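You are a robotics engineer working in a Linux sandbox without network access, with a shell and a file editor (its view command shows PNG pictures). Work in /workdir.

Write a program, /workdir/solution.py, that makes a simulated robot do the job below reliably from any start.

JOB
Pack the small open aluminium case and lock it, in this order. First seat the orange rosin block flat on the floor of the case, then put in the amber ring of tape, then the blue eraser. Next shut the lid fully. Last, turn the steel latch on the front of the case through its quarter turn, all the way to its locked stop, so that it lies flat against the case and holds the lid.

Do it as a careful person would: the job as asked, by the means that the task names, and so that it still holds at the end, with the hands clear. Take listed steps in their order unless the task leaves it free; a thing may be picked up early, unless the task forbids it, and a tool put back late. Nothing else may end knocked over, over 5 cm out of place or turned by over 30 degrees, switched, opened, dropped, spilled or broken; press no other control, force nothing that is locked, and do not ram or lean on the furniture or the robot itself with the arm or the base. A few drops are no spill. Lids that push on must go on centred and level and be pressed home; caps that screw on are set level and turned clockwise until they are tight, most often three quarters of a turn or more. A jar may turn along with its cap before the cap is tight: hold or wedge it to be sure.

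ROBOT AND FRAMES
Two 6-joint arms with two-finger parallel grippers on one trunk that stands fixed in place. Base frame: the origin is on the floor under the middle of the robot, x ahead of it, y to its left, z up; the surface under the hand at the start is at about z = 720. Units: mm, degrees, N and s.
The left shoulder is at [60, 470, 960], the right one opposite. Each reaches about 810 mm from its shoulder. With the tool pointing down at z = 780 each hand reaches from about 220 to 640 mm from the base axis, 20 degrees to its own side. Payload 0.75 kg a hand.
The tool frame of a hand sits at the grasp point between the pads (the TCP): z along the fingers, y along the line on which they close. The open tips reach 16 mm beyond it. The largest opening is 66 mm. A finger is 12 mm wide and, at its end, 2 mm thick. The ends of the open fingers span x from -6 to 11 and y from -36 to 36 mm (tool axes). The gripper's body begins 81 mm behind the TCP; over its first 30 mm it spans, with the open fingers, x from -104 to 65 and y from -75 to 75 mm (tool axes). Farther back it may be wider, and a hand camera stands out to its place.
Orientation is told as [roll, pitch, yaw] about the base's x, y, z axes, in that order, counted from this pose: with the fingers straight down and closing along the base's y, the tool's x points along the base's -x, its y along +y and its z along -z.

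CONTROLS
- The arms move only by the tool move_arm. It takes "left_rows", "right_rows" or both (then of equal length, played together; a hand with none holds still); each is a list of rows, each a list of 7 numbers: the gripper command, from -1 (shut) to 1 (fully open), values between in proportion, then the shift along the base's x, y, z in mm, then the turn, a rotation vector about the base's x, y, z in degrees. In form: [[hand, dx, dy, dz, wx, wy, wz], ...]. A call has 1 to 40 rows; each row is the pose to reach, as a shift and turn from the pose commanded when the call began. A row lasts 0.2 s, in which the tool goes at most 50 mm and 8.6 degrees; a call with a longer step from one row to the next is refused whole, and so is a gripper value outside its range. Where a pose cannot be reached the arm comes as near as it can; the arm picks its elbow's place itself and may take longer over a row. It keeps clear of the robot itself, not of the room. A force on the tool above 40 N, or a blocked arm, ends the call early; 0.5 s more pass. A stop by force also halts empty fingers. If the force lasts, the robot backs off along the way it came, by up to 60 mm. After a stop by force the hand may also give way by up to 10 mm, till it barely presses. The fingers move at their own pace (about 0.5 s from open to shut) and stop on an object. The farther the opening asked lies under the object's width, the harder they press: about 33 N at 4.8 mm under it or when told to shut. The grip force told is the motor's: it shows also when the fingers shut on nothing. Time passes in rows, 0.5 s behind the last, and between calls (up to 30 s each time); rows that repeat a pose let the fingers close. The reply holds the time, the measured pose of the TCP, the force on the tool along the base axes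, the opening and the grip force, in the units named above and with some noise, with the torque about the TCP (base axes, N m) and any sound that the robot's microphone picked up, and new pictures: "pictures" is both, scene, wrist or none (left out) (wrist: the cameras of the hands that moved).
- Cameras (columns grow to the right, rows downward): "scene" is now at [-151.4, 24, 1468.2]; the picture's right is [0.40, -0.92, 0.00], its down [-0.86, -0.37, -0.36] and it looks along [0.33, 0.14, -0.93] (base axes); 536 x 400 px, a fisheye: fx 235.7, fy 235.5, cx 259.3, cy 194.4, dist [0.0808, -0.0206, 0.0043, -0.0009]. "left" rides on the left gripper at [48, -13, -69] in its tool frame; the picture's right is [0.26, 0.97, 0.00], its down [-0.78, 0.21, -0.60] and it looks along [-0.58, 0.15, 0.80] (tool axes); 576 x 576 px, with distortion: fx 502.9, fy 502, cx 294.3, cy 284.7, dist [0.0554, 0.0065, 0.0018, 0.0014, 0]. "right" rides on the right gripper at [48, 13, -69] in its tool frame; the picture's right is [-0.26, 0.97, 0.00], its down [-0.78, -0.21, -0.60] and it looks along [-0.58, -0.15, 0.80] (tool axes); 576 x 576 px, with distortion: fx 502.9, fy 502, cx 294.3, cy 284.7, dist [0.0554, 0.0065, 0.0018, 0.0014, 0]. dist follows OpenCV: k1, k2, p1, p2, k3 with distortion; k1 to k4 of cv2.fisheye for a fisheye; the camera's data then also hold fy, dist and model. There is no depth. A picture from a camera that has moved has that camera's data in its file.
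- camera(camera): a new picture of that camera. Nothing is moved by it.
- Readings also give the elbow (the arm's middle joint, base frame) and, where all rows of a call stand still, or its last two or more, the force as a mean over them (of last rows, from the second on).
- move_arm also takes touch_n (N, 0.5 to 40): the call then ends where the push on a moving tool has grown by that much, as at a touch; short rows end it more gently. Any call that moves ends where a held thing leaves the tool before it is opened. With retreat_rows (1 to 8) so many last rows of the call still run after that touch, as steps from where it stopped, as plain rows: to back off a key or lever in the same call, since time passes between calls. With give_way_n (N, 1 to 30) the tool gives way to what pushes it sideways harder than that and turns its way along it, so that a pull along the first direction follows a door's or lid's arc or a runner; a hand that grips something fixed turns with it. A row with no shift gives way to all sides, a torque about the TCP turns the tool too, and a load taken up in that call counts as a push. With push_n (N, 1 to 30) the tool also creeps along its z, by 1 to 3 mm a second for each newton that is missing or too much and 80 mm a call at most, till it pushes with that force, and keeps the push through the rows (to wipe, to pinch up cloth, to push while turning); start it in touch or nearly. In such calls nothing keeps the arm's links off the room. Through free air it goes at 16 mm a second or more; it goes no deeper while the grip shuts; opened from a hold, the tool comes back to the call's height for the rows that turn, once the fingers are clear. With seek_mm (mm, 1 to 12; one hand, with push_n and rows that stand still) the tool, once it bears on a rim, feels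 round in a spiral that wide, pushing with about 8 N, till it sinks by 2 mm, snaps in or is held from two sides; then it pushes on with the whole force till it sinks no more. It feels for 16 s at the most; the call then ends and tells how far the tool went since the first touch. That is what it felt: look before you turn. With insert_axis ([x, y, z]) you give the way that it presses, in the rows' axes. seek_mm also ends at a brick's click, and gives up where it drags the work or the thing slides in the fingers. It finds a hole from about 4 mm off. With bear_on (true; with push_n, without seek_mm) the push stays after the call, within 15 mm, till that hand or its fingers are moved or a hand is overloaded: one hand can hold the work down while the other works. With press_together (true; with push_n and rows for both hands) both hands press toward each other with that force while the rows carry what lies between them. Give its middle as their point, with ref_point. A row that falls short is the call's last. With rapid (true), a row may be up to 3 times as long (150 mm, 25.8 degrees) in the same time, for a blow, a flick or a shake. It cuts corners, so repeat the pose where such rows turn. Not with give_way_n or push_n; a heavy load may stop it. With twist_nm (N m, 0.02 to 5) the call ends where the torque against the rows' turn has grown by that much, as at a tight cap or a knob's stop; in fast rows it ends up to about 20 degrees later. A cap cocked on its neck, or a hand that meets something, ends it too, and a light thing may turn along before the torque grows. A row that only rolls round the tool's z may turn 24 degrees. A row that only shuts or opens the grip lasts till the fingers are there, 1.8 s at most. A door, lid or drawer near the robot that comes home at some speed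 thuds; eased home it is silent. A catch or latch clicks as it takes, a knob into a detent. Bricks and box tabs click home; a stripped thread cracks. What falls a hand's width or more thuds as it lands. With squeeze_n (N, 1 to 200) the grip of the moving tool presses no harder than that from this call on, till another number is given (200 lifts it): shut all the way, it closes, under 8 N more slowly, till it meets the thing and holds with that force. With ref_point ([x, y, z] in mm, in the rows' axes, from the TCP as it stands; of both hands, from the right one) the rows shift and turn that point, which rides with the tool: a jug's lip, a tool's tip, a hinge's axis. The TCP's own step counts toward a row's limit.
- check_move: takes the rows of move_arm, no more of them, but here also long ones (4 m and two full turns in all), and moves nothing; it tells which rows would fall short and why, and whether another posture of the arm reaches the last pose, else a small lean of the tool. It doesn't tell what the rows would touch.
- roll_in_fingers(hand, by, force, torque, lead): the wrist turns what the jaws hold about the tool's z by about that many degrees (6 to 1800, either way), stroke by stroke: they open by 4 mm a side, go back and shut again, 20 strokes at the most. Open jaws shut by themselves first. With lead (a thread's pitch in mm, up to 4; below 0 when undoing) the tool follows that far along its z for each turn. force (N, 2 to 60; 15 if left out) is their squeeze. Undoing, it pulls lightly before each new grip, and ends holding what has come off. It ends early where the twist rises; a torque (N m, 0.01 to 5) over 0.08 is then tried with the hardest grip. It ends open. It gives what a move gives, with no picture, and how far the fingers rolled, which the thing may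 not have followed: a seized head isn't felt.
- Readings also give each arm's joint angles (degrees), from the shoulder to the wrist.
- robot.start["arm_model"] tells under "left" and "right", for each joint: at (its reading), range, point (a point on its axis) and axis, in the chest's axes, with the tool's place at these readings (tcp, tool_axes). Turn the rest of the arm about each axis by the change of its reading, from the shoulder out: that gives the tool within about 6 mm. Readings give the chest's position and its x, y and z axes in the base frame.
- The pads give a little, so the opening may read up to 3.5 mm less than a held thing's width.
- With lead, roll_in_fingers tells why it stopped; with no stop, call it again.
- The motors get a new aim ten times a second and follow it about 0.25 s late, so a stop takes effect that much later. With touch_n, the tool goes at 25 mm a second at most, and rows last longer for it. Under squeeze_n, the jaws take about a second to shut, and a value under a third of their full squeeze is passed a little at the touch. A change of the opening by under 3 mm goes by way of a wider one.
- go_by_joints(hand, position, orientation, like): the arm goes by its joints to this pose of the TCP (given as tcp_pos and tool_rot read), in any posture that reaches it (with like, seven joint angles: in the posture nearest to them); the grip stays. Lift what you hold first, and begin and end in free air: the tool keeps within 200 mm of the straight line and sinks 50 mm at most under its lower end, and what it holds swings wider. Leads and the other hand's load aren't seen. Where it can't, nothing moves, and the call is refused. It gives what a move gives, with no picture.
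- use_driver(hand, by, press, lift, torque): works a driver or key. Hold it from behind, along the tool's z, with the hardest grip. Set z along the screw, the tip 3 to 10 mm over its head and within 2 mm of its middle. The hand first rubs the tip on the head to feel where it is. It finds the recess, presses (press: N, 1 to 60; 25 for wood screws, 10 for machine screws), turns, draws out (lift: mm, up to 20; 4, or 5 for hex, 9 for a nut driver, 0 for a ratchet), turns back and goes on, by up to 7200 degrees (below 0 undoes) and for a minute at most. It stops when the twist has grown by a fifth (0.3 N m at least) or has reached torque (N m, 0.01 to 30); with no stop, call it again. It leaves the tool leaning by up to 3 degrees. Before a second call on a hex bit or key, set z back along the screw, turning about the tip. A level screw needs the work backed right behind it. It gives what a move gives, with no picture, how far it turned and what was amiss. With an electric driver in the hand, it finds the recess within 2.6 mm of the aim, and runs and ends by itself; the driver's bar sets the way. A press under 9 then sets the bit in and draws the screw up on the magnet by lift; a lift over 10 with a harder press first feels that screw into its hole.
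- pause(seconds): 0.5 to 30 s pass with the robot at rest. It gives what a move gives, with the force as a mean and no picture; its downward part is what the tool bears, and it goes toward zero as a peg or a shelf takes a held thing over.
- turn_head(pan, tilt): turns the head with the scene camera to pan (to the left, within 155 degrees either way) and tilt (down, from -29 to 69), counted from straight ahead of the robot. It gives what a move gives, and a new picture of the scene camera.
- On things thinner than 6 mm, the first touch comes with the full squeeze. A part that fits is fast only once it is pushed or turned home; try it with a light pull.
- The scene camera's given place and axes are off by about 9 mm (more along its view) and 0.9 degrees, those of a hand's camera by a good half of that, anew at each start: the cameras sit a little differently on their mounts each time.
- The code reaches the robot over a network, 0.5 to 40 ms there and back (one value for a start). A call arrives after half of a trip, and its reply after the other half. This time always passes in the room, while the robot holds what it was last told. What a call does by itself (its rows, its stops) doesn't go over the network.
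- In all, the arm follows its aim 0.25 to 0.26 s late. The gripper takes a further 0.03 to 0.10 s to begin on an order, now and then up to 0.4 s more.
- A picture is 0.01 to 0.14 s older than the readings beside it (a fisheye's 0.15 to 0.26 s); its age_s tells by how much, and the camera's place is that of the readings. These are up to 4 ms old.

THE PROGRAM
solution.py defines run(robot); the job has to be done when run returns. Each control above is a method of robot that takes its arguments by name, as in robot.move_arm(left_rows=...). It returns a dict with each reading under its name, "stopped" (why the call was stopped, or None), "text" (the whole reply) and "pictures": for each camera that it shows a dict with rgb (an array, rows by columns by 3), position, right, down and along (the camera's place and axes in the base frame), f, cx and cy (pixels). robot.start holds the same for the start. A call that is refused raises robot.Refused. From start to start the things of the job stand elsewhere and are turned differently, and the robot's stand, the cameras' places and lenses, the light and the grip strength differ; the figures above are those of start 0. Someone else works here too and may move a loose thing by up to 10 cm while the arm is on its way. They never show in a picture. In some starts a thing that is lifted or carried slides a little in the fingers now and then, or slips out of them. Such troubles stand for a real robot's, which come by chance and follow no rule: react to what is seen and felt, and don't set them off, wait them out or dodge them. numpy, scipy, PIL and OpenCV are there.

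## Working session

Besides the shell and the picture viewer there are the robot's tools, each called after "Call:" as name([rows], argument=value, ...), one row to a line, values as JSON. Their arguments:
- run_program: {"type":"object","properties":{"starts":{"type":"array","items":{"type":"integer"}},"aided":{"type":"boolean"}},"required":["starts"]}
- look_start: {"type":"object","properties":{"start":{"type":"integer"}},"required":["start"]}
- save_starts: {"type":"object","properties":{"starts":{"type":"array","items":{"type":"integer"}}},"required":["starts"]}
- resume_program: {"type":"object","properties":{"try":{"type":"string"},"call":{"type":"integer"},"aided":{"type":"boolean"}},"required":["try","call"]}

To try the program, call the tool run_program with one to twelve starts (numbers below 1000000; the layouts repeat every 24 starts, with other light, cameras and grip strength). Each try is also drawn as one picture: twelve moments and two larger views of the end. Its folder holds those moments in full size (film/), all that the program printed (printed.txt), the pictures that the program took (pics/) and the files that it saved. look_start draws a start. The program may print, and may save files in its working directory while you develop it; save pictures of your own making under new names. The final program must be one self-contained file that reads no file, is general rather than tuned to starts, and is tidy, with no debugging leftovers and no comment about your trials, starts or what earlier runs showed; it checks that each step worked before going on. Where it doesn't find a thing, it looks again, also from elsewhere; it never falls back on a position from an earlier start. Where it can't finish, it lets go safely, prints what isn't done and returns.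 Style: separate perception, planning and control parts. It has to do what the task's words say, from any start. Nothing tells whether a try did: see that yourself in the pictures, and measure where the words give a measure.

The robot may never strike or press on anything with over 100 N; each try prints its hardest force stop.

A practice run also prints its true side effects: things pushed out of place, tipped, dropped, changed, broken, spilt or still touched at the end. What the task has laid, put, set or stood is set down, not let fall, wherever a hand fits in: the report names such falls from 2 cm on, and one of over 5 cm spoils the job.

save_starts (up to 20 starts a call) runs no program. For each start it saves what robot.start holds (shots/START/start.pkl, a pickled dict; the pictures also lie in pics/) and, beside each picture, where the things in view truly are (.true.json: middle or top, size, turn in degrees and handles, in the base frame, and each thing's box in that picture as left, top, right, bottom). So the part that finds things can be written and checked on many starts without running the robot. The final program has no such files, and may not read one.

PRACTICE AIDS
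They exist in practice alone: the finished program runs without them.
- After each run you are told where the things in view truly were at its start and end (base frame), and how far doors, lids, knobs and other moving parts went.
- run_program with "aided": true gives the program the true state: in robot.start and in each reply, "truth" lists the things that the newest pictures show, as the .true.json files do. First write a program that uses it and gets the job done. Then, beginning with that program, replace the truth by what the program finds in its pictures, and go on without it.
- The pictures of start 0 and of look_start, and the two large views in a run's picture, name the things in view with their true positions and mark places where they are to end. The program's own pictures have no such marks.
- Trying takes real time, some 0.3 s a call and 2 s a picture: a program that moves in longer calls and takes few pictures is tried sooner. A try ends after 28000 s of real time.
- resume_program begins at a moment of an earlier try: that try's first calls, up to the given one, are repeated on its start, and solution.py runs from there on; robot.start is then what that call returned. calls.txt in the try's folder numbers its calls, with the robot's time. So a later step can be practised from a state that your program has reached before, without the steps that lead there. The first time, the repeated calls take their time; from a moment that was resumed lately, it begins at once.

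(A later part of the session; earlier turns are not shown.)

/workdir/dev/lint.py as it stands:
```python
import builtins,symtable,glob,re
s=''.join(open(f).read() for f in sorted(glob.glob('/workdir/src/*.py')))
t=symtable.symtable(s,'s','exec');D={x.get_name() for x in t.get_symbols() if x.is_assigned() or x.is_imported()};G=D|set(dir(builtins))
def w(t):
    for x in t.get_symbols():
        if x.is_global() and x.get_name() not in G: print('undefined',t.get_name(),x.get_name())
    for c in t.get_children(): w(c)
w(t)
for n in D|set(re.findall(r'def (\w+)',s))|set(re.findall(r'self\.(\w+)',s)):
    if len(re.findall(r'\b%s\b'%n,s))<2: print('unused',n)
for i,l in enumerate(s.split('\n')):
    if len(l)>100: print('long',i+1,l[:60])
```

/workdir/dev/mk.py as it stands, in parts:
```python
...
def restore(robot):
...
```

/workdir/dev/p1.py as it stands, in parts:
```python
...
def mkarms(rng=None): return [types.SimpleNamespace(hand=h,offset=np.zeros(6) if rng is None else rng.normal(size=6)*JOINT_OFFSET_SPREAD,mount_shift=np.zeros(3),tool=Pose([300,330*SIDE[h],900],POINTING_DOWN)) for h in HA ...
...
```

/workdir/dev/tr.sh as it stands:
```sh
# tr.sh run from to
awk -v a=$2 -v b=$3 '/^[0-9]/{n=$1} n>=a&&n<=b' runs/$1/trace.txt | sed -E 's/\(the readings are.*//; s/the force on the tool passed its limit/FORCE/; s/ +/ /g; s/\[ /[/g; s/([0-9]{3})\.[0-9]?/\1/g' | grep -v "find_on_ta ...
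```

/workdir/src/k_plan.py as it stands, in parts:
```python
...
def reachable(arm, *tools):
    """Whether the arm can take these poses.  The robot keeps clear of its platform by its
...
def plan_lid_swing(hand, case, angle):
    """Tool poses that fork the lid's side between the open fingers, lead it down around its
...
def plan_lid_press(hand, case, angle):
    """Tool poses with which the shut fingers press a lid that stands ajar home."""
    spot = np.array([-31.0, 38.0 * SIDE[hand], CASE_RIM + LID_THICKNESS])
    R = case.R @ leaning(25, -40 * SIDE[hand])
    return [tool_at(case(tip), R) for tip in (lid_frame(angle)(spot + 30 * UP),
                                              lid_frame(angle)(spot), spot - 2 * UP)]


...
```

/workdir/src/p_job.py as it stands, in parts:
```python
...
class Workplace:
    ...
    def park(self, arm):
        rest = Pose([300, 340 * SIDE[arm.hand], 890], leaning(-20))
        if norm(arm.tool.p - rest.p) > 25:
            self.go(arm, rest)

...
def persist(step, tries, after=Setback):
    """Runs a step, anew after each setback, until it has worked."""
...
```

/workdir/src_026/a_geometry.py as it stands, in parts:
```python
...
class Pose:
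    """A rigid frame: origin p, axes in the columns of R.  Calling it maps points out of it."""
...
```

```bash
cd /workdir && cat dev/mk.py | cut -c1-220; grep -n "PIC\|measure_lid" runs/029_start1073/trace.txt | tail -6 | cut -c1-120; cat > dev/press.py <<'E'

def run(robot):
    job=restore(robot)
    job.lid_angle=12
    persist(job.shut_lid,4);persist(job.lock_latch,4)
    for a in job.arms: job.park(a)
E
cat > dev/q4.py <<'E'
from p1 import *
for c in ((470,0),(420,50),(470,-50),(420,0),(420,-50),(520,0)):
    case=Pose([*c,720]);print(c,[[int(reachable(a,*plan_lid_press(a.hand,case,ang))) for ang in (3,15,35)]+[int(reachable(a,*plan_lid_swing(a.hand,case,ang))) for ang in (36,70,100)] for a in mkarms()])
E
python3 dev/q4.py
```

```text
"""mk.py run call script: builds solution.py that restores the job's state of that call"""
import sys,pickle,glob,numpy as np
run,call,script=sys.argv[1],int(sys.argv[2]),sys.argv[3]
L=pickle.load(open(f'runs/{run}/log.pkl','rb'));st=L[call][3];st['ctl']=L[call-1][3]['ctl']
print(L[call-1][0],L[call-1][3]['where'])
s=''.join(open(f).read() for f in sorted(glob.glob('src/*.py')))
s+=f'''
import pickle
def restore(robot):
    st=pickle.loads({pickle.dumps(st)!r})
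    job=Job(robot);job.case=Pose(*st['case']);job.lid_angle=st['lid'];N={{t.name:t for t in THINGS}}
    job.packed={{N[n]:Pose(*v) for n,v in st['packed'].items()}}
    job.lying={{N[n]:Pose(*v) for n,v in st.get('lying',{{}}).items()}}
    for a in job.arms:
        a.offset=st['off'][a.hand];a.mount_shift=st['mount'][a.hand]
        p,R,a.heading,a.lag.state,a.lag.doubt,a.shaken=st['ctl'][a.hand];a.command=Pose(p,R)
        if a.hand in st['load']: n,p,R=st['load'][a.hand];a.load=N[n],Pose(p,R);a.grip=-1.0
    job.handled={t for t in THINGS if t not in job.lying}
    return job
'''
open('solution.py','w').write(s+open(script).read()+open('dev/dbg1.py').read())
121:90 PIC l eraser=523,13,782 y173 t4;
129:98 PIC l tape=525,10,745 y-90 t0; eraser=527,11,755 y173 t0;
140:109 PIC l tape=525,10,745 y-91 t0; eraser=527,11,755 y172 t0; lid=0; case=520,-1,745 y-91 t0;
142:    measure_lid 0
153:120 PIC l rosin=527,12,731 y-75 t0; tape=526,9,745 y-90 t0; eraser=528,11,755 y173 t0; latch=0; case=521,-1,745 y-90
155:    measure_lid 0
(470, 0) [[1, 1, 1, 1, 1, 1], [1, 1, 1, 1, 1, 1]]
(420, 50) [[1, 1, 1, 1, 1, 1], [1, 1, 1, 1, 1, 1]]
(470, -50) [[1, 1, 1, 1, 1, 1], [1, 1, 1, 1, 1, 1]]
(420, 0) [[1, 1, 1, 1, 1, 1], [1, 1, 1, 1, 1, 1]]
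(420, -50) [[1, 1, 1, 1, 1, 1], [1, 1, 1, 1, 1, 1]]
(520, 0) [[1, 1, 1, 1, 1, 1], [1, 1, 1, 1, 1, 1]]
```

```bash
cd /workdir && sed -i 's/job.handled={t for t in THINGS if t not in job.lying}/job.handled=set(THINGS)-set(job.lying)/' dev/mk.py && python3 dev/mk.py 029_start1073 109 dev/press.py
```

```text
camera shut_lid/inspect_front/view_case
```

Call:
resume_program(try="029_start1073", call=109, aided=true)

```text
start 1073: the program ran to its end; ended at 305 s after 19 calls; force stops 0; side effects: none; picture: runs/030_start1073/film.png
truly, at the start (base frame, mm): rosin block middle [416.0, -220.0, 728.0], turned -106.0 degrees; parts case top [520.0, 0.0, 723.0], turned -90.0 degrees; amber tape roll middle [289.0, -25.0, 726.0], turned -25.0 degrees; blue eraser middle [483.0, 234.0, 724.0], turned -131.0 degrees; parts case lid middle [587.0, 0.0, 805.0], turned to 100.0 degrees (shut 0.0, open 100.0); parts case latch middle [465.0, 0.0, 743.0], turned to 80.0 degrees (shut 0.0, open 80.0); parts case handle middle [604.0, 0.0, 817.0], turned to 0.0 degrees (shut 0.0, open 178.0); aluminium parts case middle [520.0, 0.0, 745.0], turned -90.0 degrees
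truly, at the end (base frame, mm): parts case lid middle [522.0, -2.0, 792.0], turned to -0.0 degrees (shut 0.0, open 100.0); parts case latch middle [480.0, -2.0, 756.0], turned to 0.1 degrees (shut 0.0, open 80.0); steel parts dish middle [590.0, 455.0, 728.0], turned 90.0 degrees; repair book cover middle [645.0, 338.0, 734.0], turned to -0.0 degrees (shut 0.0, open 180.0); navy curtain middle [624.0, -482.0, 1033.0], its own corners [[604.0, -649.0, 153.0], [633.0, -308.0, 154.0], [637.0, -305.0, 1910.0], [619.0, -650.0, 1910.0]], 2% lying open; repair book middle [645.0, 338.0, 727.0], turned 86.0 degrees; heating mat plug middle [540.0, 640.0, 753.0], turned 90.0 degrees; parts case handle middle [507.0, -2.0, 806.0], turned to -0.0 degrees (shut 0.0, open 178.0); glass screen guard middle [652.0, 171.0, 720.0], turned 142.0 degrees; aluminium parts case middle [522.0, -2.0, 745.0], turned -90.0 degrees
truly, parts that move: parts case lid turns from 0 (shut) to 100 (open) degrees: 100 at the start, -0 to 100 on the way, -0 at the end; parts case latch turns from 0 (shut) to 80 (open) degrees: 80 at the start, 0.1 to 80 on the way, 0.1 at the end; parts case handle turns from 0 (shut) to 178 (open) degrees: 0 at the start, 0 to 0.1 on the way, -0 at the end; repair book cover turns from 0 (shut) to 180 (open) degrees: -0 at the start, -0 to -0 on the way, -0 at the end; nipper handle turns from 0 (shut) to 28 (open) degrees: -0 at the start, -0 to -0 on the way, -0 at the end; lamp swivel turns from -70 (shut) to 70 (open) degrees: -0 at the start, -0 to -0 on the way, -0 at the end
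```

```bash
cd /workdir && d=$(ls runs | tail -1); echo $d; bash dev/tr.sh $d 0 12
```

```text
030_start1073
2 268s l shut_lid/press_lid_home/travel/go to [503 38.6 845] miss [1.1 1.2 1. ] w 0.2 q66 F8
3 272s l shut_lid/press_lid_home to [488 38.8 800 ] miss [1.2 -1.4 4.5] w 0.2 q73 F16
4 274s l shut_lid/press_lid_home to [503 38.6 845] miss [-1.7 0.7 -1.4] w 0.2 q68 F8
6 278s l shut_lid/inspect_front/view_case/travel/go to [406 2.5 823] miss [-1. 0.1 -0.1] w 66.1 q70 F6
7 PIC l rosin=527,11,731 y-75 t0; tape=526,9,745 y-91 t0; eraser=528,10,755 y172 t0; lid=0; latch=80; handle=0; case=520,-1,745 y-91 t0;
 fit_case 0.95
 measure_lid 0
 measure_latch 79
9 282s l lock_latch/sweep_latch/travel/go to [420 0.5 790 ] miss [-1.7 -1. -1.1] w 0.2 q77 F5
10 284s l lock_latch/sweep_latch to [422 0.5 748 ] miss [0.6 -0.4 -0.9] w 0.2 q75 F17
11 287s l lock_latch/sweep_latch to [437 0.4 729 ] miss [-0.4 0. -0.5] w 0.2 q72 F19
12 291s l lock_latch/sweep_latch to [466 0. 766] miss [-1.5 -0.1 -0.6] w 0.2 q69 F21
```

```bash
cd /workdir && cat src/*.py > solution.py && python3 dev/lint.py; grep -c -i "truth\|pickle" solution.py; awk 'length>100' solution.py | wc -l; rm -rf src_030; cp -r src src_030; cp solution.py sol_031.py; md5sum solution.py
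```

```text
unused __call__
unused __matmul__
0
0
d397949a76ca43d4ce898002b6717086  solution.py
```

Call:
run_program(starts=[2020,2021,2022,2023,2024,2025,2026,2027,2028,2029,2030,2031])

```text
start 2020: the program ran to its end; ended at 292 s after 121 calls; force stops 0; side effects: none; picture: runs/031_start2020/film.png
truly, at the start (base frame, mm): rosin block middle [321.0, -284.0, 728.0], turned -64.0 degrees; amber tape roll middle [384.0, 76.0, 726.0], turned 50.0 degrees; blue eraser middle [263.0, 35.0, 724.0], turned 82.0 degrees; parts case lid middle [537.0, -50.0, 805.0], turned to 100.0 degrees (shut 0.0, open 100.0); parts case latch middle [415.0, -50.0, 743.0], turned to 80.0 degrees (shut 0.0, open 80.0); parts case handle middle [554.0, -50.0, 817.0], turned to 0.0 degrees (shut 0.0, open 178.0); navy curtain middle [574.0, -532.0, 1033.0], its own corners [[554.0, -699.0, 153.0], [583.0, -358.0, 154.0], [587.0, -355.0, 1910.0], [569.0, -700.0, 1910.0]], 2% lying open; aluminium parts case middle [470.0, -50.0, 745.0], turned -90.0 degrees; alcohol bottle cap middle [719.0, -202.0, 822.0], turned 72.0 degrees; toothpick pot cap middle [709.0, -276.0, 784.0], turned 90.0 degrees; toothpick middle [700.0, -279.0, 753.0], turned 90.0 degrees; toothpick middle [704.0, -272.0, 753.0], turned 90.0 degrees; toothpick middle [705.0, -265.0, 753.0], turned 90.0 degrees; toothpick pot middle [709.0, -276.0, 752.0], turned 90.0 degrees; toothpick middle [714.0, -286.0, 753.0], turned 90.0 degrees; toothpick middle [718.0, -269.0, 753.0], turned 90.0 degrees
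truly, at the end (base frame, mm): amber tape roll middle [477.0, -40.0, 745.0], turned 21.0 degrees; blue eraser middle [476.0, -37.0, 755.0], turned 9.0 degrees; parts case lid middle [474.0, -46.0, 792.0], turned to -0.0 degrees (shut 0.0, open 100.0); steel parts dish middle [540.0, 405.0, 728.0], turned 90.0 degrees; repair book cover middle [595.0, 288.0, 734.0], turned to -0.0 degrees (shut 0.0, open 180.0); heating mat plug middle [490.0, 590.0, 753.0], turned 90.0 degrees; repair book middle [595.0, 288.0, 727.0], turned 86.0 degrees; parts case handle middle [459.0, -47.0, 806.0], turned to -0.0 degrees (shut 0.0, open 178.0); navy curtain middle [574.0, -532.0, 1033.0], its own corners [[554.0, -699.0, 153.0], [583.0, -358.0, 154.0], [587.0, -355.0, 1910.0], [569.0, -700.0, 1910.0]], 2% lying open; desk lamp plug middle [620.0, 470.0, 753.0], turned 90.0 degrees; aluminium parts case middle [474.0, -46.0, 745.0], turned -88.0 degrees; glass screen guard middle [602.0, 121.0, 720.0], turned 142.0 degrees; toothpick pot cap middle [709.0, -276.0, 784.0], turned 90.0 degrees; desk lamp cord middle [711.0, 377.0, 731.0]
truly, parts that move: parts case lid turns from 0 (shut) to 100 (open) degrees: 100 at the start, -0 to 100 on the way, -0 at the end; parts case latch turns from 0 (shut) to 80 (open) degrees: 80 at the start, 0.1 to 80 on the way, 0.1 at the end; parts case handle turns from 0 (shut) to 178 (open) degrees: 0 at the start, 0 to 0.1 on the way, -0 at the end; repair book cover turns from 0 (shut) to 180 (open) degrees: -0 at the start, -0 to -0 on the way, -0 at the end; nipper handle turns from 0 (shut) to 28 (open) degrees: -0 at the start, -0 to -0 on the way, -0 at the end; lamp swivel turns from -70 (shut) to 70 (open) degrees: -0 at the start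, -0 to -0 on the way, -0 at the end
The case is packed, shut and locked.

start 2021: the program ran to its end; ended at 290 s after 118 calls; force stops 0; side effects: none; picture: runs/031_start2021/film.png
truly, at the start (base frame, mm): rosin block middle [311.0, -233.0, 728.0], turned 25.0 degrees; amber tape roll middle [241.0, 56.0, 726.0], turned 171.0 degrees; blue eraser middle [403.0, 156.0, 724.0], turned 90.0 degrees; parts case lid middle [537.0, -50.0, 805.0], turned to 100.0 degrees (shut 0.0, open 100.0); parts case latch middle [415.0, -50.0, 743.0], turned to 80.0 degrees (shut 0.0, open 80.0); parts case handle middle [554.0, -50.0, 817.0], turned to 0.0 degrees (shut 0.0, open 178.0); aluminium parts case middle [470.0, -50.0, 745.0], turned -90.0 degrees
truly, at the end (base frame, mm): parts case lid middle [475.0, -55.0, 792.0], turned to -0.0 degrees (shut 0.0, open 100.0); parts case latch middle [433.0, -52.0, 756.0], turned to 0.1 degrees (shut 0.0, open 80.0); steel parts dish middle [540.0, 405.0, 728.0], turned 90.0 degrees; heating mat plug middle [490.0, 590.0, 753.0], turned 90.0 degrees; parts case handle middle [460.0, -54.0, 806.0], turned to -0.0 degrees (shut 0.0, open 178.0); repair book cover middle [595.0, 288.0, 734.0], turned to -0.0 degrees (shut 0.0, open 180.0); repair book middle [595.0, 288.0, 727.0], turned 86.0 degrees; navy curtain middle [575.0, -532.0, 1033.0], its own corners [[555.0, -699.0, 153.0], [583.0, -358.0, 154.0], [587.0, -355.0, 1910.0], [569.0, -700.0, 1910.0]], 2% lying open; aluminium parts case middle [476.0, -55.0, 745.0], turned -93.0 degrees; desk lamp plug middle [620.0, 470.0, 753.0], turned 90.0 degrees; glass screen guard middle [602.0, 121.0, 720.0], turned 142.0 degrees; toothpick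 middle [700.0, -279.0, 753.0], turned 90.0 degrees; toothpick pot cap middle [709.0, -276.0, 784.0], turned 90.0 degrees; toothpick middle [704.0, -272.0, 753.0], turned 90.0 degrees; toothpick middle [706.0, -280.0, 753.0], turned 90.0 degrees; toothpick middle [705.0, -265.0, 753.0], turned 90.0 degrees
truly, parts that move: parts case lid turns from 0 (shut) to 100 (open) degrees: 100 at the start, -0 to 100 on the way, -0 at the end; parts case latch turns from 0 (shut) to 80 (open) degrees: 80 at the start, 0.1 to 80 on the way, 0.1 at the end; parts case handle turns from 0 (shut) to 178 (open) degrees: 0 at the start, 0 to 0.1 on the way, -0 at the end; repair book cover turns from 0 (shut) to 180 (open) degrees: -0 at the start, -0 to -0 on the way, -0 at the end; nipper handle turns from 0 (shut) to 28 (open) degrees: -0 at the start, -0 to -0 on the way, -0 at the end; lamp lower arm turns from -15 (shut) to 35 (open) degrees: -0 at the start, -0 to -0 on the way, -0 at the end
The case is packed, shut and locked.

start 2022: the program ran to its end; ended at 287 s after 119 calls; force stops 0; side effects: none; picture: runs/031_start2022/film.png
truly, at the start (base frame, mm): rosin block middle [258.0, -142.0, 728.0], turned -75.0 degrees; parts case top [470.0, -50.0, 723.0], turned -90.0 degrees; amber tape roll middle [239.0, 63.0, 726.0], turned -14.0 degrees; blue eraser middle [291.0, 144.0, 724.0], turned 178.0 degrees; parts case lid middle [537.0, -50.0, 805.0], turned to 100.0 degrees (shut 0.0, open 100.0); parts case latch middle [415.0, -50.0, 743.0], turned to 80.0 degrees (shut 0.0, open 80.0); navy curtain middle [574.0, -532.0, 1033.0], its own corners [[554.0, -699.0, 153.0], [583.0, -358.0, 154.0], [587.0, -355.0, 1910.0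], [569.0, -700.0, 1910.0]], 2% lying open; parts case handle middle [554.0, -50.0, 817.0], turned to 0.0 degrees (shut 0.0, open 178.0); aluminium parts case middle [470.0, -50.0, 745.0], turned -90.0 degrees; alcohol bottle cap middle [719.0, -202.0, 822.0], turned 72.0 degrees; toothpick pot cap middle [709.0, -276.0, 784.0], turned 90.0 degrees; toothpick middle [700.0, -279.0, 753.0], turned 90.0 degrees; toothpick middle [704.0, -272.0, 753.0], turned 90.0 degrees; toothpick middle [705.0, -265.0, 753.0], turned 90.0 degrees; toothpick pot middle [709.0, -276.0, 752.0], turned 90.0 degrees; toothpick middle [714.0, -286.0, 753.0], turned 90.0 degrees
truly, at the end (base frame, mm): parts case lid middle [474.0, -53.0, 792.0], turned to -0.0 degrees (shut 0.0, open 100.0); parts case latch middle [431.0, -52.0, 756.0], turned to 0.1 degrees (shut 0.0, open 80.0); steel parts dish middle [540.0, 405.0, 728.0], turned 90.0 degrees; parts case handle middle [458.0, -53.0, 806.0], turned to -0.0 degrees (shut 0.0, open 178.0); heating mat plug middle [490.0, 590.0, 753.0], turned 90.0 degrees; repair book cover middle [595.0, 288.0, 734.0], turned to -0.0 degrees (shut 0.0, open 180.0); repair book middle [595.0, 288.0, 727.0], turned 86.0 degrees; navy curtain middle [574.0, -532.0, 1033.0], its own corners [[554.0, -699.0, 153.0], [583.0, -358.0, 154.0], [587.0, -355.0, 1910.0], [569.0, -700.0, 1910.0]], 2% lying open; aluminium parts case middle [474.0, -53.0, 745.0], turned -92.0 degrees; glass screen guard middle [602.0, 121.0, 720.0], turned 142.0 degrees; toothpick pot cap middle [709.0, -276.0, 784.0], turned 90.0 degrees; toothpick middle [700.0, -279.0, 753.0], turned 90.0 degrees; toothpick middle [704.0, -272.0, 753.0], turned 90.0 degrees; toothpick middle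 [706.0, -280.0, 753.0], turned 90.0 degrees; toothpick middle [705.0, -265.0, 753.0], turned 90.0 degrees; toothpick middle [709.0, -273.0, 753.0], turned 90.0 degrees
truly, parts that move: parts case lid turns from 0 (shut) to 100 (open) degrees: 100 at the start, -0 to 100 on the way, -0 at the end; parts case latch turns from 0 (shut) to 80 (open) degrees: 80 at the start, 0.1 to 80 on the way, 0.1 at the end; parts case handle turns from 0 (shut) to 178 (open) degrees: 0 at the start, 0 to 0.1 on the way, -0 at the end; repair book cover turns from 0 (shut) to 180 (open) degrees: -0 at the start, -0 to -0 on the way, -0 at the end; nipper handle turns from 0 (shut) to 28 (open) degrees: -0 at the start, -0 to -0 on the way, -0 at the end
The case is packed, shut and locked.

start 2023: the program ran to its end; ended at 289 s after 115 calls; force stops 0; side effects: none; picture: runs/031_start2023/film.png
truly, at the start (base frame, mm): rosin block middle [294.0, -47.0, 728.0], turned 19.0 degrees; amber tape roll middle [341.0, 90.0, 726.0], turned -122.0 degrees; blue eraser middle [336.0, 177.0, 724.0], turned -9.0 degrees; parts case lid middle [537.0, 0.0, 805.0], turned to 100.0 degrees (shut 0.0, open 100.0); parts case latch middle [415.0, 0.0, 743.0], turned to 80.0 degrees (shut 0.0, open 80.0); parts case handle middle [554.0, 0.0, 817.0], turned to 0.0 degrees (shut 0.0, open 178.0); aluminium parts case middle [470.0, 0.0, 745.0], turned -90.0 degrees; navy curtain middle [574.0, -482.0, 1033.0], its own corners [[554.0, -649.0, 153.0], [583.0, -308.0, 154.0], [587.0, -305.0, 1910.0], [569.0, -650.0, 1910.0]], 2% lying open; glass screen guard middle [602.0, 171.0, 720.0], turned 142.0 degrees; alcohol bottle cap middle [719.0, -152.0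, 822.0], turned 72.0 degrees; toothpick pot cap middle [709.0, -226.0, 784.0], turned 90.0 degrees; sealed cleaner tin middle [679.0, 73.0, 788.0], turned 83.0 degrees; toothpick middle [700.0, -229.0, 753.0], turned 90.0 degrees; toothpick middle [704.0, -222.0, 753.0], turned 90.0 degrees; toothpick middle [705.0, -215.0, 753.0], turned 90.0 degrees; toothpick pot middle [709.0, -226.0, 752.0], turned 90.0 degrees
truly, at the end (base frame, mm): blue eraser middle [478.0, -15.0, 755.0], turned 178.0 degrees; parts case lid middle [474.0, -3.0, 792.0], turned to -0.0 degrees (shut 0.0, open 100.0); parts case latch middle [431.0, -1.0, 756.0], turned to 0.1 degrees (shut 0.0, open 80.0); steel parts dish middle [540.0, 455.0, 728.0], turned 90.0 degrees; repair book cover middle [595.0, 338.0, 734.0], turned to -0.0 degrees (shut 0.0, open 180.0); repair book middle [595.0, 338.0, 727.0], turned 86.0 degrees; navy curtain middle [574.0, -482.0, 1033.0], its own corners [[554.0, -649.0, 153.0], [583.0, -308.0, 154.0], [587.0, -305.0, 1910.0], [569.0, -650.0, 1910.0]], 2% lying open; glass screen guard middle [602.0, 171.0, 720.0], turned 142.0 degrees; heating mat plug middle [490.0, 640.0, 753.0], turned 90.0 degrees; parts case handle middle [458.0, -2.0, 806.0], turned to -0.0 degrees (shut 0.0, open 178.0); aluminium parts case middle [474.0, -3.0, 745.0], turned -92.0 degrees; toothpick pot cap middle [709.0, -226.0, 784.0], turned 90.0 degrees; white wiping rag middle [693.0, 213.0, 724.0], its own corners [[693.0, 114.0, 721.0], [629.0, 206.0, 721.0], [696.0, 307.0, 721.0], [631.0, 221.0, 723.0]], 58% lying open; desk lamp cord middle [711.0, 427.0, 731.0]
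truly, parts that move: parts case lid turns from 0 (shut) to 100 (open) degrees: 100 at the start, -0 to 100 on the way, -0 at the end; parts case latch turns from 0 (shut) to 80 (open) degrees: 80 at the start, 0.1 to 80 on the way, 0.1 at the end; parts case handle turns from 0 (shut) to 178 (open) degrees: 0 at the start, 0 to 0.1 on the way, -0 at the end; repair book cover turns from 0 (shut) to 180 (open) degrees: -0 at the start, -0 to -0 on the way, -0 at the end; nipper handle turns from 0 (shut) to 28 (open) degrees: -0 at the start, -0 to -0 on the way, -0 at the end; lamp lower arm turns from -15 (shut) to 35 (open) degrees: -0 at the start, -0 to -0 on the way, -0 at the end; lamp swivel turns from -70 (shut) to 70 (open) degrees: -0 at the start, -0 to -0 on the way, -0 at the end
The case is packed, shut and locked.

start 2024: the program ran to its end; ended at 264 s after 112 calls; force stops 0; side effects: none; picture: runs/031_start2024/film.png
truly, at the start (base frame, mm): rosin block middle [266.0, -82.0, 728.0], turned -7.0 degrees; parts case top [420.0, 0.0, 723.0], turned -90.0 degrees; amber tape roll middle [328.0, 35.0, 726.0], turned -133.0 degrees; blue eraser middle [258.0, 160.0, 724.0], turned 36.0 degrees; parts case lid middle [487.0, 0.0, 805.0], turned to 100.0 degrees (shut 0.0, open 100.0); parts case latch middle [365.0, 0.0, 743.0], turned to 80.0 degrees (shut 0.0, open 80.0); parts case handle middle [504.0, 0.0, 817.0], turned to 0.0 degrees (shut 0.0, open 178.0); glass screen guard middle [552.0, 171.0, 720.0], turned 142.0 degrees; repair book cover middle [545.0, 338.0, 734.0], turned to -0.0 degrees (shut 0.0, open 180.0); aluminium parts case middle [420.0, 0.0, 745.0], turned -90.0 degrees; repair book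 middle [545.0, 338.0, 727.0], turned 86.0 degrees; sealed cleaner tin middle [629.0, 73.0, 788.0], turned 83.0 degrees; lamp lower arm middle [739.0, 208.0, 942.0], turned to -0.0 degrees (shut -15.0, open 35.0); white wiping rag middle [643.0, 213.0, 724.0], its own corners [[643.0, 114.0, 721.0], [579.0, 206.0, 721.0], [646.0, 307.0, 721.0], [581.0, 221.0, 723.0]], 58% lying open; phone display middle [677.0, 67.0, 792.0], turned 173.0 degrees; steel parts dish middle [490.0, 455.0, 728.0], turned 90.0 degrees
truly, at the end (base frame, mm): parts case lid middle [421.0, 0.0, 792.0], turned to -0.0 degrees (shut 0.0, open 100.0); parts case latch middle [379.0, 0.0, 756.0], turned to 0.1 degrees (shut 0.0, open 80.0); steel parts dish middle [490.0, 455.0, 728.0], turned 90.0 degrees; repair book cover middle [545.0, 338.0, 734.0], turned to -0.0 degrees (shut 0.0, open 180.0); repair book middle [545.0, 338.0, 727.0], turned 86.0 degrees; navy curtain middle [524.0, -482.0, 1033.0], its own corners [[504.0, -649.0, 153.0], [533.0, -308.0, 154.0], [537.0, -305.0, 1910.0], [519.0, -650.0, 1910.0]], 2% lying open; glass screen guard middle [552.0, 171.0, 720.0], turned 142.0 degrees; heating mat plug middle [440.0, 640.0, 753.0], turned 90.0 degrees; parts case handle middle [406.0, 0.0, 806.0], turned to -0.0 degrees (shut 0.0, open 178.0); aluminium parts case middle [422.0, 0.0, 745.0], turned -90.0 degrees; toothpick pot cap middle [659.0, -226.0, 784.0], turned 90.0 degrees; white wiping rag middle [643.0, 213.0, 724.0], its own corners [[643.0, 114.0, 721.0], [579.0, 206.0, 721.0], [646.0, 307.0, 721.0], [581.0, 221.0, 723.0]], 58% lying open; desk lamp cord middle [661.0, 427.0, 731.0]; alcohol bottle cap middle [669.0, -152.0, 822.0], turned 72.0 degrees; sealed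 cleaner tin middle [629.0, 73.0, 788.0], turned 83.0 degrees; alcohol bottle middle [669.0, -152.0, 766.0], turned 72.0 degrees
truly, parts that move: parts case lid turns from 0 (shut) to 100 (open) degrees: 100 at the start, -0 to 100 on the way, -0 at the end; parts case latch turns from 0 (shut) to 80 (open) degrees: 80 at the start, 0.1 to 80 on the way, 0.1 at the end; parts case handle turns from 0 (shut) to 178 (open) degrees: 0 at the start, 0 to 0.1 on the way, -0 at the end; repair book cover turns from 0 (shut) to 180 (open) degrees: -0 at the start, -0 to -0 on the way, -0 at the end; lamp lower arm turns from -15 (shut) to 35 (open) degrees: -0 at the start, -0 to -0 on the way, -0 at the end; nipper handle turns from 0 (shut) to 28 (open) degrees: -0 at the start, -0 to -0 on the way, -0 at the end
The case is packed, shut and locked.

start 2025: the program ran to its end; ended at 288 s after 122 calls; force stops 0; side effects: none; picture: runs/031_start2025/film.png
truly, at the start (base frame, mm): rosin block middle [362.0, -163.0, 728.0], turned 14.0 degrees; parts case top [420.0, 50.0, 723.0], turned -90.0 degrees; amber tape roll middle [278.0, 56.0, 726.0], turned 127.0 degrees; blue eraser middle [286.0, 246.0, 724.0], turned -90.0 degrees; parts case lid middle [487.0, 50.0, 805.0], turned to 100.0 degrees (shut 0.0, open 100.0); parts case latch middle [365.0, 50.0, 743.0], turned to 80.0 degrees (shut 0.0, open 80.0); aluminium parts case middle [420.0, 50.0, 745.0], turned -90.0 degrees; glass screen guard middle [552.0, 221.0, 720.0], turned 142.0 degrees; sealed cleaner tin middle [629.0, 123.0, 788.0], turned 83.0 degrees; repair book cover middle [545.0, 388.0, 734.0], turned to -0.0 degrees (shut 0.0, open 180.0); repair book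 middle [545.0, 388.0, 727.0], turned 86.0 degrees; alcohol bottle cap middle [669.0, -102.0, 822.0], turned 72.0 degrees; phone display middle [677.0, 117.0, 792.0], turned 173.0 degrees; lamp lower arm middle [739.0, 258.0, 942.0], turned to -0.0 degrees (shut -15.0, open 35.0); white wiping rag middle [643.0, 263.0, 724.0], its own corners [[643.0, 164.0, 721.0], [579.0, 256.0, 721.0], [646.0, 357.0, 721.0], [581.0, 271.0, 723.0]], 58% lying open; toothpick pot cap middle [659.0, -176.0, 784.0], turned 90.0 degrees
truly, at the end (base frame, mm): parts case lid middle [425.0, 46.0, 792.0], turned to -0.0 degrees (shut 0.0, open 100.0); parts case latch middle [383.0, 47.0, 756.0], turned to 0.1 degrees (shut 0.0, open 80.0); navy curtain middle [524.0, -432.0, 1033.0], its own corners [[504.0, -599.0, 153.0], [533.0, -258.0, 154.0], [537.0, -255.0, 1910.0], [519.0, -600.0, 1910.0]], 2% lying open; repair book cover middle [545.0, 388.0, 734.0], turned to -0.0 degrees (shut 0.0, open 180.0); repair book middle [545.0, 388.0, 727.0], turned 86.0 degrees; steel parts dish middle [490.0, 505.0, 728.0], turned 90.0 degrees; glass screen guard middle [552.0, 221.0, 720.0], turned 142.0 degrees; parts case handle middle [410.0, 46.0, 806.0], turned to -0.0 degrees (shut 0.0, open 178.0); aluminium parts case middle [425.0, 46.0, 745.0], turned -92.0 degrees; white wiping rag middle [643.0, 263.0, 724.0], its own corners [[643.0, 164.0, 721.0], [579.0, 256.0, 721.0], [646.0, 357.0, 721.0], [581.0, 271.0, 723.0]], 58% lying open; heating mat plug middle [440.0, 690.0, 753.0], turned 90.0 degrees; sealed cleaner tin middle [629.0, 123.0, 788.0], turned 83.0 degrees; toothpick pot cap middle [659.0, -176.0, 784.0], turned 90.0 degrees; desk lamp cord middle [661.0, 477.0, 731.0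]; lamp swivel middle [718.0, 288.0, 767.0], turned to -0.0 degrees (shut -70.0, open 70.0); nipper handle middle [687.0, 190.0, 728.0], turned to -0.0 degrees (shut 0.0, open 28.0)
truly, parts that move: parts case lid turns from 0 (shut) to 100 (open) degrees: 100 at the start, -0 to 100 on the way, -0 at the end; parts case latch turns from 0 (shut) to 80 (open) degrees: 80 at the start, 0.1 to 80 on the way, 0.1 at the end; repair book cover turns from 0 (shut) to 180 (open) degrees: -0 at the start, -0 to -0 on the way, -0 at the end; lamp lower arm turns from -15 (shut) to 35 (open) degrees: -0 at the start, -0 to -0 on the way, -0 at the end; parts case handle turns from 0 (shut) to 178 (open) degrees: 0 at the start, 0 to 0.1 on the way, -0 at the end; nipper handle turns from 0 (shut) to 28 (open) degrees: -0 at the start, -0 to -0 on the way, -0 at the end; lamp swivel turns from -70 (shut) to 70 (open) degrees: -0 at the start, -0 to -0 on the way, -0 at the end
The case is packed, shut and locked.

start 2026: the program ran to its end; ended at 289 s after 124 calls; force stops 0; side effects: none; picture: runs/031_start2026/film.png
truly, at the start (base frame, mm): rosin block middle [288.0, -207.0, 728.0], turned -53.0 degrees; parts case top [420.0, -50.0, 723.0], turned -90.0 degrees; amber tape roll middle [289.0, 43.0, 726.0], turned -164.0 degrees; blue eraser middle [348.0, 106.0, 724.0], turned 35.0 degrees; parts case lid middle [487.0, -50.0, 805.0], turned to 100.0 degrees (shut 0.0, open 100.0); parts case latch middle [365.0, -50.0, 743.0], turned to 80.0 degrees (shut 0.0, open 80.0); parts case handle middle [504.0, -50.0, 817.0], turned to 0.0 degrees (shut 0.0, open 178.0); aluminium parts case middle [420.0, -50.0, 745.0], turned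 -90.0 degrees; navy curtain middle [524.0, -532.0, 1033.0], its own corners [[504.0, -699.0, 153.0], [533.0, -358.0, 154.0], [537.0, -355.0, 1910.0], [519.0, -700.0, 1910.0]], 2% lying open; alcohol bottle cap middle [669.0, -202.0, 822.0], turned 72.0 degrees; toothpick pot cap middle [659.0, -276.0, 784.0], turned 90.0 degrees; toothpick middle [650.0, -279.0, 753.0], turned 90.0 degrees; toothpick middle [654.0, -272.0, 753.0], turned 90.0 degrees; toothpick middle [655.0, -265.0, 753.0], turned 90.0 degrees; toothpick pot middle [659.0, -276.0, 752.0], turned 90.0 degrees; alcohol bottle middle [669.0, -202.0, 766.0], turned 72.0 degrees
truly, at the end (base frame, mm): parts case lid middle [425.0, -44.0, 792.0], turned to -0.0 degrees (shut 0.0, open 100.0); parts case latch middle [383.0, -46.0, 756.0], turned to 0.1 degrees (shut 0.0, open 80.0); steel parts dish middle [490.0, 405.0, 728.0], turned 90.0 degrees; repair book cover middle [545.0, 288.0, 734.0], turned to -0.0 degrees (shut 0.0, open 180.0); repair book middle [545.0, 288.0, 727.0], turned 86.0 degrees; heating mat plug middle [440.0, 590.0, 753.0], turned 90.0 degrees; navy curtain middle [524.0, -532.0, 1033.0], its own corners [[504.0, -699.0, 153.0], [533.0, -358.0, 154.0], [537.0, -355.0, 1910.0], [519.0, -700.0, 1910.0]], 2% lying open; parts case handle middle [410.0, -45.0, 806.0], turned to -0.0 degrees (shut 0.0, open 178.0); desk lamp plug middle [570.0, 470.0, 753.0], turned 90.0 degrees; aluminium parts case middle [425.0, -44.0, 745.0], turned -87.0 degrees; glass screen guard middle [552.0, 121.0, 720.0], turned 142.0 degrees; toothpick pot cap middle [659.0, -276.0, 784.0], turned 90.0 degrees; desk lamp cord middle [661.0, 377.0, 731.0]; alcohol bottle cap middle [669.0, -202.0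, 822.0], turned 72.0 degrees; alcohol bottle middle [669.0, -202.0, 766.0], turned 72.0 degrees; white wiping rag middle [643.0, 163.0, 724.0], its own corners [[643.0, 64.0, 721.0], [579.0, 156.0, 721.0], [646.0, 257.0, 721.0], [581.0, 171.0, 723.0]], 58% lying open
truly, parts that move: parts case lid turns from 0 (shut) to 100 (open) degrees: 100 at the start, -0 to 100 on the way, -0 at the end; parts case latch turns from 0 (shut) to 80 (open) degrees: 80 at the start, 0.1 to 80 on the way, 0.1 at the end; parts case handle turns from 0 (shut) to 178 (open) degrees: 0 at the start, 0 to 0.1 on the way, -0 at the end; repair book cover turns from 0 (shut) to 180 (open) degrees: -0 at the start, -0 to -0 on the way, -0 at the end; nipper handle turns from 0 (shut) to 28 (open) degrees: -0 at the start, -0 to -0 on the way, -0 at the end
the rosin block is no longer where it was; trying again
The case is packed, shut and locked.

start 2027: the program ran to its end; ended at 268 s after 122 calls; force stops 0; side effects: none; picture: runs/031_start2027/film.png
truly, at the start (base frame, mm): rosin block middle [313.0, -183.0, 728.0], turned -153.0 degrees; parts case top [420.0, -50.0, 723.0], turned -90.0 degrees; amber tape roll middle [263.0, 69.0, 726.0], turned -34.0 degrees; blue eraser middle [294.0, -6.0, 724.0], turned 170.0 degrees; parts case lid middle [487.0, -50.0, 805.0], turned to 100.0 degrees (shut 0.0, open 100.0); parts case latch middle [365.0, -50.0, 743.0], turned to 80.0 degrees (shut 0.0, open 80.0); aluminium parts case middle [420.0, -50.0, 745.0], turned -90.0 degrees; alcohol bottle cap middle [669.0, -202.0, 822.0], turned 72.0 degrees; glass screen guard middle [552.0, 121.0, 720.0], turned 142.0 degrees; toothpick pot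 cap middle [659.0, -276.0, 784.0], turned 90.0 degrees; navy curtain middle [525.0, -532.0, 1033.0], its own corners [[505.0, -699.0, 153.0], [533.0, -358.0, 154.0], [537.0, -355.0, 1910.0], [519.0, -700.0, 1910.0]], 2% lying open; sealed cleaner tin middle [629.0, 24.0, 788.0], turned 83.0 degrees; toothpick middle [650.0, -279.0, 753.0], turned 90.0 degrees; alcohol bottle middle [669.0, -202.0, 766.0], turned 72.0 degrees; toothpick middle [655.0, -265.0, 753.0], turned 90.0 degrees; toothpick middle [654.0, -272.0, 753.0], turned 90.0 degrees
truly, at the end (base frame, mm): parts case lid middle [424.0, -47.0, 792.0], turned to -0.0 degrees (shut 0.0, open 100.0); parts case latch middle [381.0, -49.0, 756.0], turned to 0.1 degrees (shut 0.0, open 80.0); steel parts dish middle [490.0, 405.0, 728.0], turned 90.0 degrees; repair book cover middle [545.0, 288.0, 734.0], turned to -0.0 degrees (shut 0.0, open 180.0); repair book middle [545.0, 288.0, 727.0], turned 86.0 degrees; heating mat plug middle [440.0, 590.0, 753.0], turned 90.0 degrees; parts case handle middle [408.0, -48.0, 806.0], turned to -0.0 degrees (shut 0.0, open 178.0); desk lamp plug middle [570.0, 470.0, 753.0], turned 90.0 degrees; navy curtain middle [525.0, -532.0, 1033.0], its own corners [[505.0, -699.0, 153.0], [533.0, -358.0, 154.0], [537.0, -355.0, 1910.0], [519.0, -700.0, 1910.0]], 2% lying open; aluminium parts case middle [424.0, -47.0, 745.0], turned -88.0 degrees; glass screen guard middle [552.0, 121.0, 720.0], turned 142.0 degrees; toothpick pot cap middle [659.0, -276.0, 784.0], turned 90.0 degrees; toothpick middle [654.0, -272.0, 753.0], turned 90.0 degrees; toothpick middle [655.0, -265.0, 753.0], turned 90.0 degrees; toothpick middle [659.0, -272.0, 753.0], turned 90.0 degrees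; toothpick pot middle [659.0, -276.0, 752.0], turned 90.0 degrees
truly, parts that move: parts case lid turns from 0 (shut) to 100 (open) degrees: 100 at the start, -0 to 100 on the way, -0 at the end; parts case latch turns from 0 (shut) to 80 (open) degrees: 80 at the start, 0.1 to 80 on the way, 0.1 at the end; repair book cover turns from 0 (shut) to 180 (open) degrees: -0 at the start, -0 to -0 on the way, -0 at the end; parts case handle turns from 0 (shut) to 178 (open) degrees: 0 at the start, 0 to 0.1 on the way, -0 at the end; nipper handle turns from 0 (shut) to 28 (open) degrees: -0 at the start, -0 to -0 on the way, -0 at the end
The case is packed, shut and locked.

start 2028: the program ran to its end; ended at 342 s after 144 calls; force stops 0; side effects: none; picture: runs/031_start2028/film.png
truly, at the start (base frame, mm): rosin block middle [296.0, -208.0, 728.0], turned 17.0 degrees; parts case top [420.0, 0.0, 723.0], turned -90.0 degrees; blue eraser middle [265.0, 139.0, 724.0], turned -2.0 degrees; parts case lid middle [487.0, 0.0, 805.0], turned to 100.0 degrees (shut 0.0, open 100.0); parts case latch middle [365.0, 0.0, 743.0], turned to 80.0 degrees (shut 0.0, open 80.0); parts case handle middle [504.0, 0.0, 817.0], turned to 0.0 degrees (shut 0.0, open 178.0); aluminium parts case middle [420.0, 0.0, 745.0], turned -90.0 degrees; glass screen guard middle [552.0, 171.0, 720.0], turned 142.0 degrees; sealed cleaner tin middle [629.0, 73.0, 788.0], turned 83.0 degrees; alcohol bottle cap middle [669.0, -152.0, 822.0], turned 72.0 degrees; navy curtain middle [524.0, -482.0, 1033.0], its own corners [[504.0, -649.0, 153.0], [533.0, -308.0, 154.0], [537.0, -305.0, 1910.0], [519.0, -650.0, 1910.0]], 2% lying open; phone display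 middle [677.0, 67.0, 792.0], turned 173.0 degrees; repair book cover middle [545.0, 338.0, 734.0], turned to -0.0 degrees (shut 0.0, open 180.0); lamp lower arm middle [739.0, 208.0, 942.0], turned to -0.0 degrees (shut -15.0, open 35.0); toothpick pot cap middle [659.0, -226.0, 784.0], turned 90.0 degrees; repair book middle [545.0, 338.0, 727.0], turned 86.0 degrees
truly, at the end (base frame, mm): parts case lid middle [426.0, -4.0, 792.0], turned to -0.0 degrees (shut 0.0, open 100.0); parts case latch middle [383.0, -2.0, 756.0], turned to 0.1 degrees (shut 0.0, open 80.0); steel parts dish middle [490.0, 455.0, 728.0], turned 90.0 degrees; repair book cover middle [545.0, 338.0, 734.0], turned to -0.0 degrees (shut 0.0, open 180.0); repair book middle [545.0, 338.0, 727.0], turned 86.0 degrees; navy curtain middle [524.0, -482.0, 1033.0], its own corners [[504.0, -649.0, 153.0], [533.0, -308.0, 154.0], [537.0, -305.0, 1910.0], [519.0, -650.0, 1910.0]], 2% lying open; glass screen guard middle [552.0, 171.0, 720.0], turned 142.0 degrees; heating mat plug middle [440.0, 640.0, 753.0], turned 90.0 degrees; parts case handle middle [410.0, -3.0, 806.0], turned to -0.0 degrees (shut 0.0, open 178.0); aluminium parts case middle [426.0, -4.0, 745.0], turned -92.0 degrees; toothpick pot cap middle [659.0, -226.0, 784.0], turned 90.0 degrees; white wiping rag middle [643.0, 213.0, 724.0], its own corners [[643.0, 114.0, 721.0], [579.0, 206.0, 721.0], [646.0, 307.0, 721.0], [581.0, 221.0, 723.0]], 58% lying open; alcohol bottle cap middle [669.0, -152.0, 822.0], turned 72.0 degrees; alcohol bottle middle [669.0, -152.0, 766.0], turned 72.0 degrees; sealed cleaner tin middle [629.0, 73.0, 788.0], turned 83.0 degrees; heating mat cord middle [584.0, 644.0, 732.0]
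truly, parts that move: parts case lid turns from 0 (shut) to 100 (open) degrees: 100 at the start, -0 to 100 on the way, -0 at the end; parts case latch turns from 0 (shut) to 80 (open) degrees: 80 at the start, 0.1 to 80 on the way, 0.1 at the end; parts case handle turns from 0 (shut) to 178 (open) degrees: 0 at the start, 0 to 0.1 on the way, -0 at the end; repair book cover turns from 0 (shut) to 180 (open) degrees: -0 at the start, -0 to -0 on the way, -0 at the end; lamp lower arm turns from -15 (shut) to 35 (open) degrees: -0 at the start, -0 to -0 on the way, -0 at the end; nipper handle turns from 0 (shut) to 28 (open) degrees: -0 at the start, -0 to -0 on the way, -0 at the end
the rosin block is no longer where it was; trying again
the rosin block has to be laid down and taken anew; trying again
The case is packed, shut and locked.

start 2029: the program ran to its end; ended at 1064 s after 435 calls; force stops 0; side effects: none; picture: runs/031_start2029/film.png
truly, at the start (base frame, mm): rosin block middle [388.0, -53.0, 728.0], turned 174.0 degrees; parts case top [470.0, 0.0, 723.0], turned -90.0 degrees; amber tape roll middle [332.0, 82.0, 726.0], turned -9.0 degrees; blue eraser middle [389.0, 172.0, 724.0], turned -129.0 degrees; parts case lid middle [537.0, 0.0, 805.0], turned to 100.0 degrees (shut 0.0, open 100.0); parts case latch middle [415.0, 0.0, 743.0], turned to 80.0 degrees (shut 0.0, open 80.0); parts case handle middle [554.0, 0.0, 817.0], turned to 0.0 degrees (shut 0.0, open 178.0); aluminium parts case middle [470.0, 0.0, 745.0], turned -90.0 degrees; navy curtain middle [575.0, -482.0, 1033.0], its own corners [[555.0, -649.0, 153.0], [583.0, -308.0, 154.0], [587.0, -305.0, 1910.0], [569.0, -650.0, 1910.0]], 2%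 lying open; glass screen guard middle [602.0, 171.0, 720.0], turned 142.0 degrees; alcohol bottle cap middle [719.0, -152.0, 822.0], turned 72.0 degrees; toothpick pot cap middle [709.0, -226.0, 784.0], turned 90.0 degrees; sealed cleaner tin middle [679.0, 74.0, 788.0], turned 83.0 degrees; toothpick middle [700.0, -229.0, 753.0], turned 90.0 degrees; toothpick middle [704.0, -222.0, 753.0], turned 90.0 degrees; toothpick middle [705.0, -215.0, 753.0], turned 90.0 degrees
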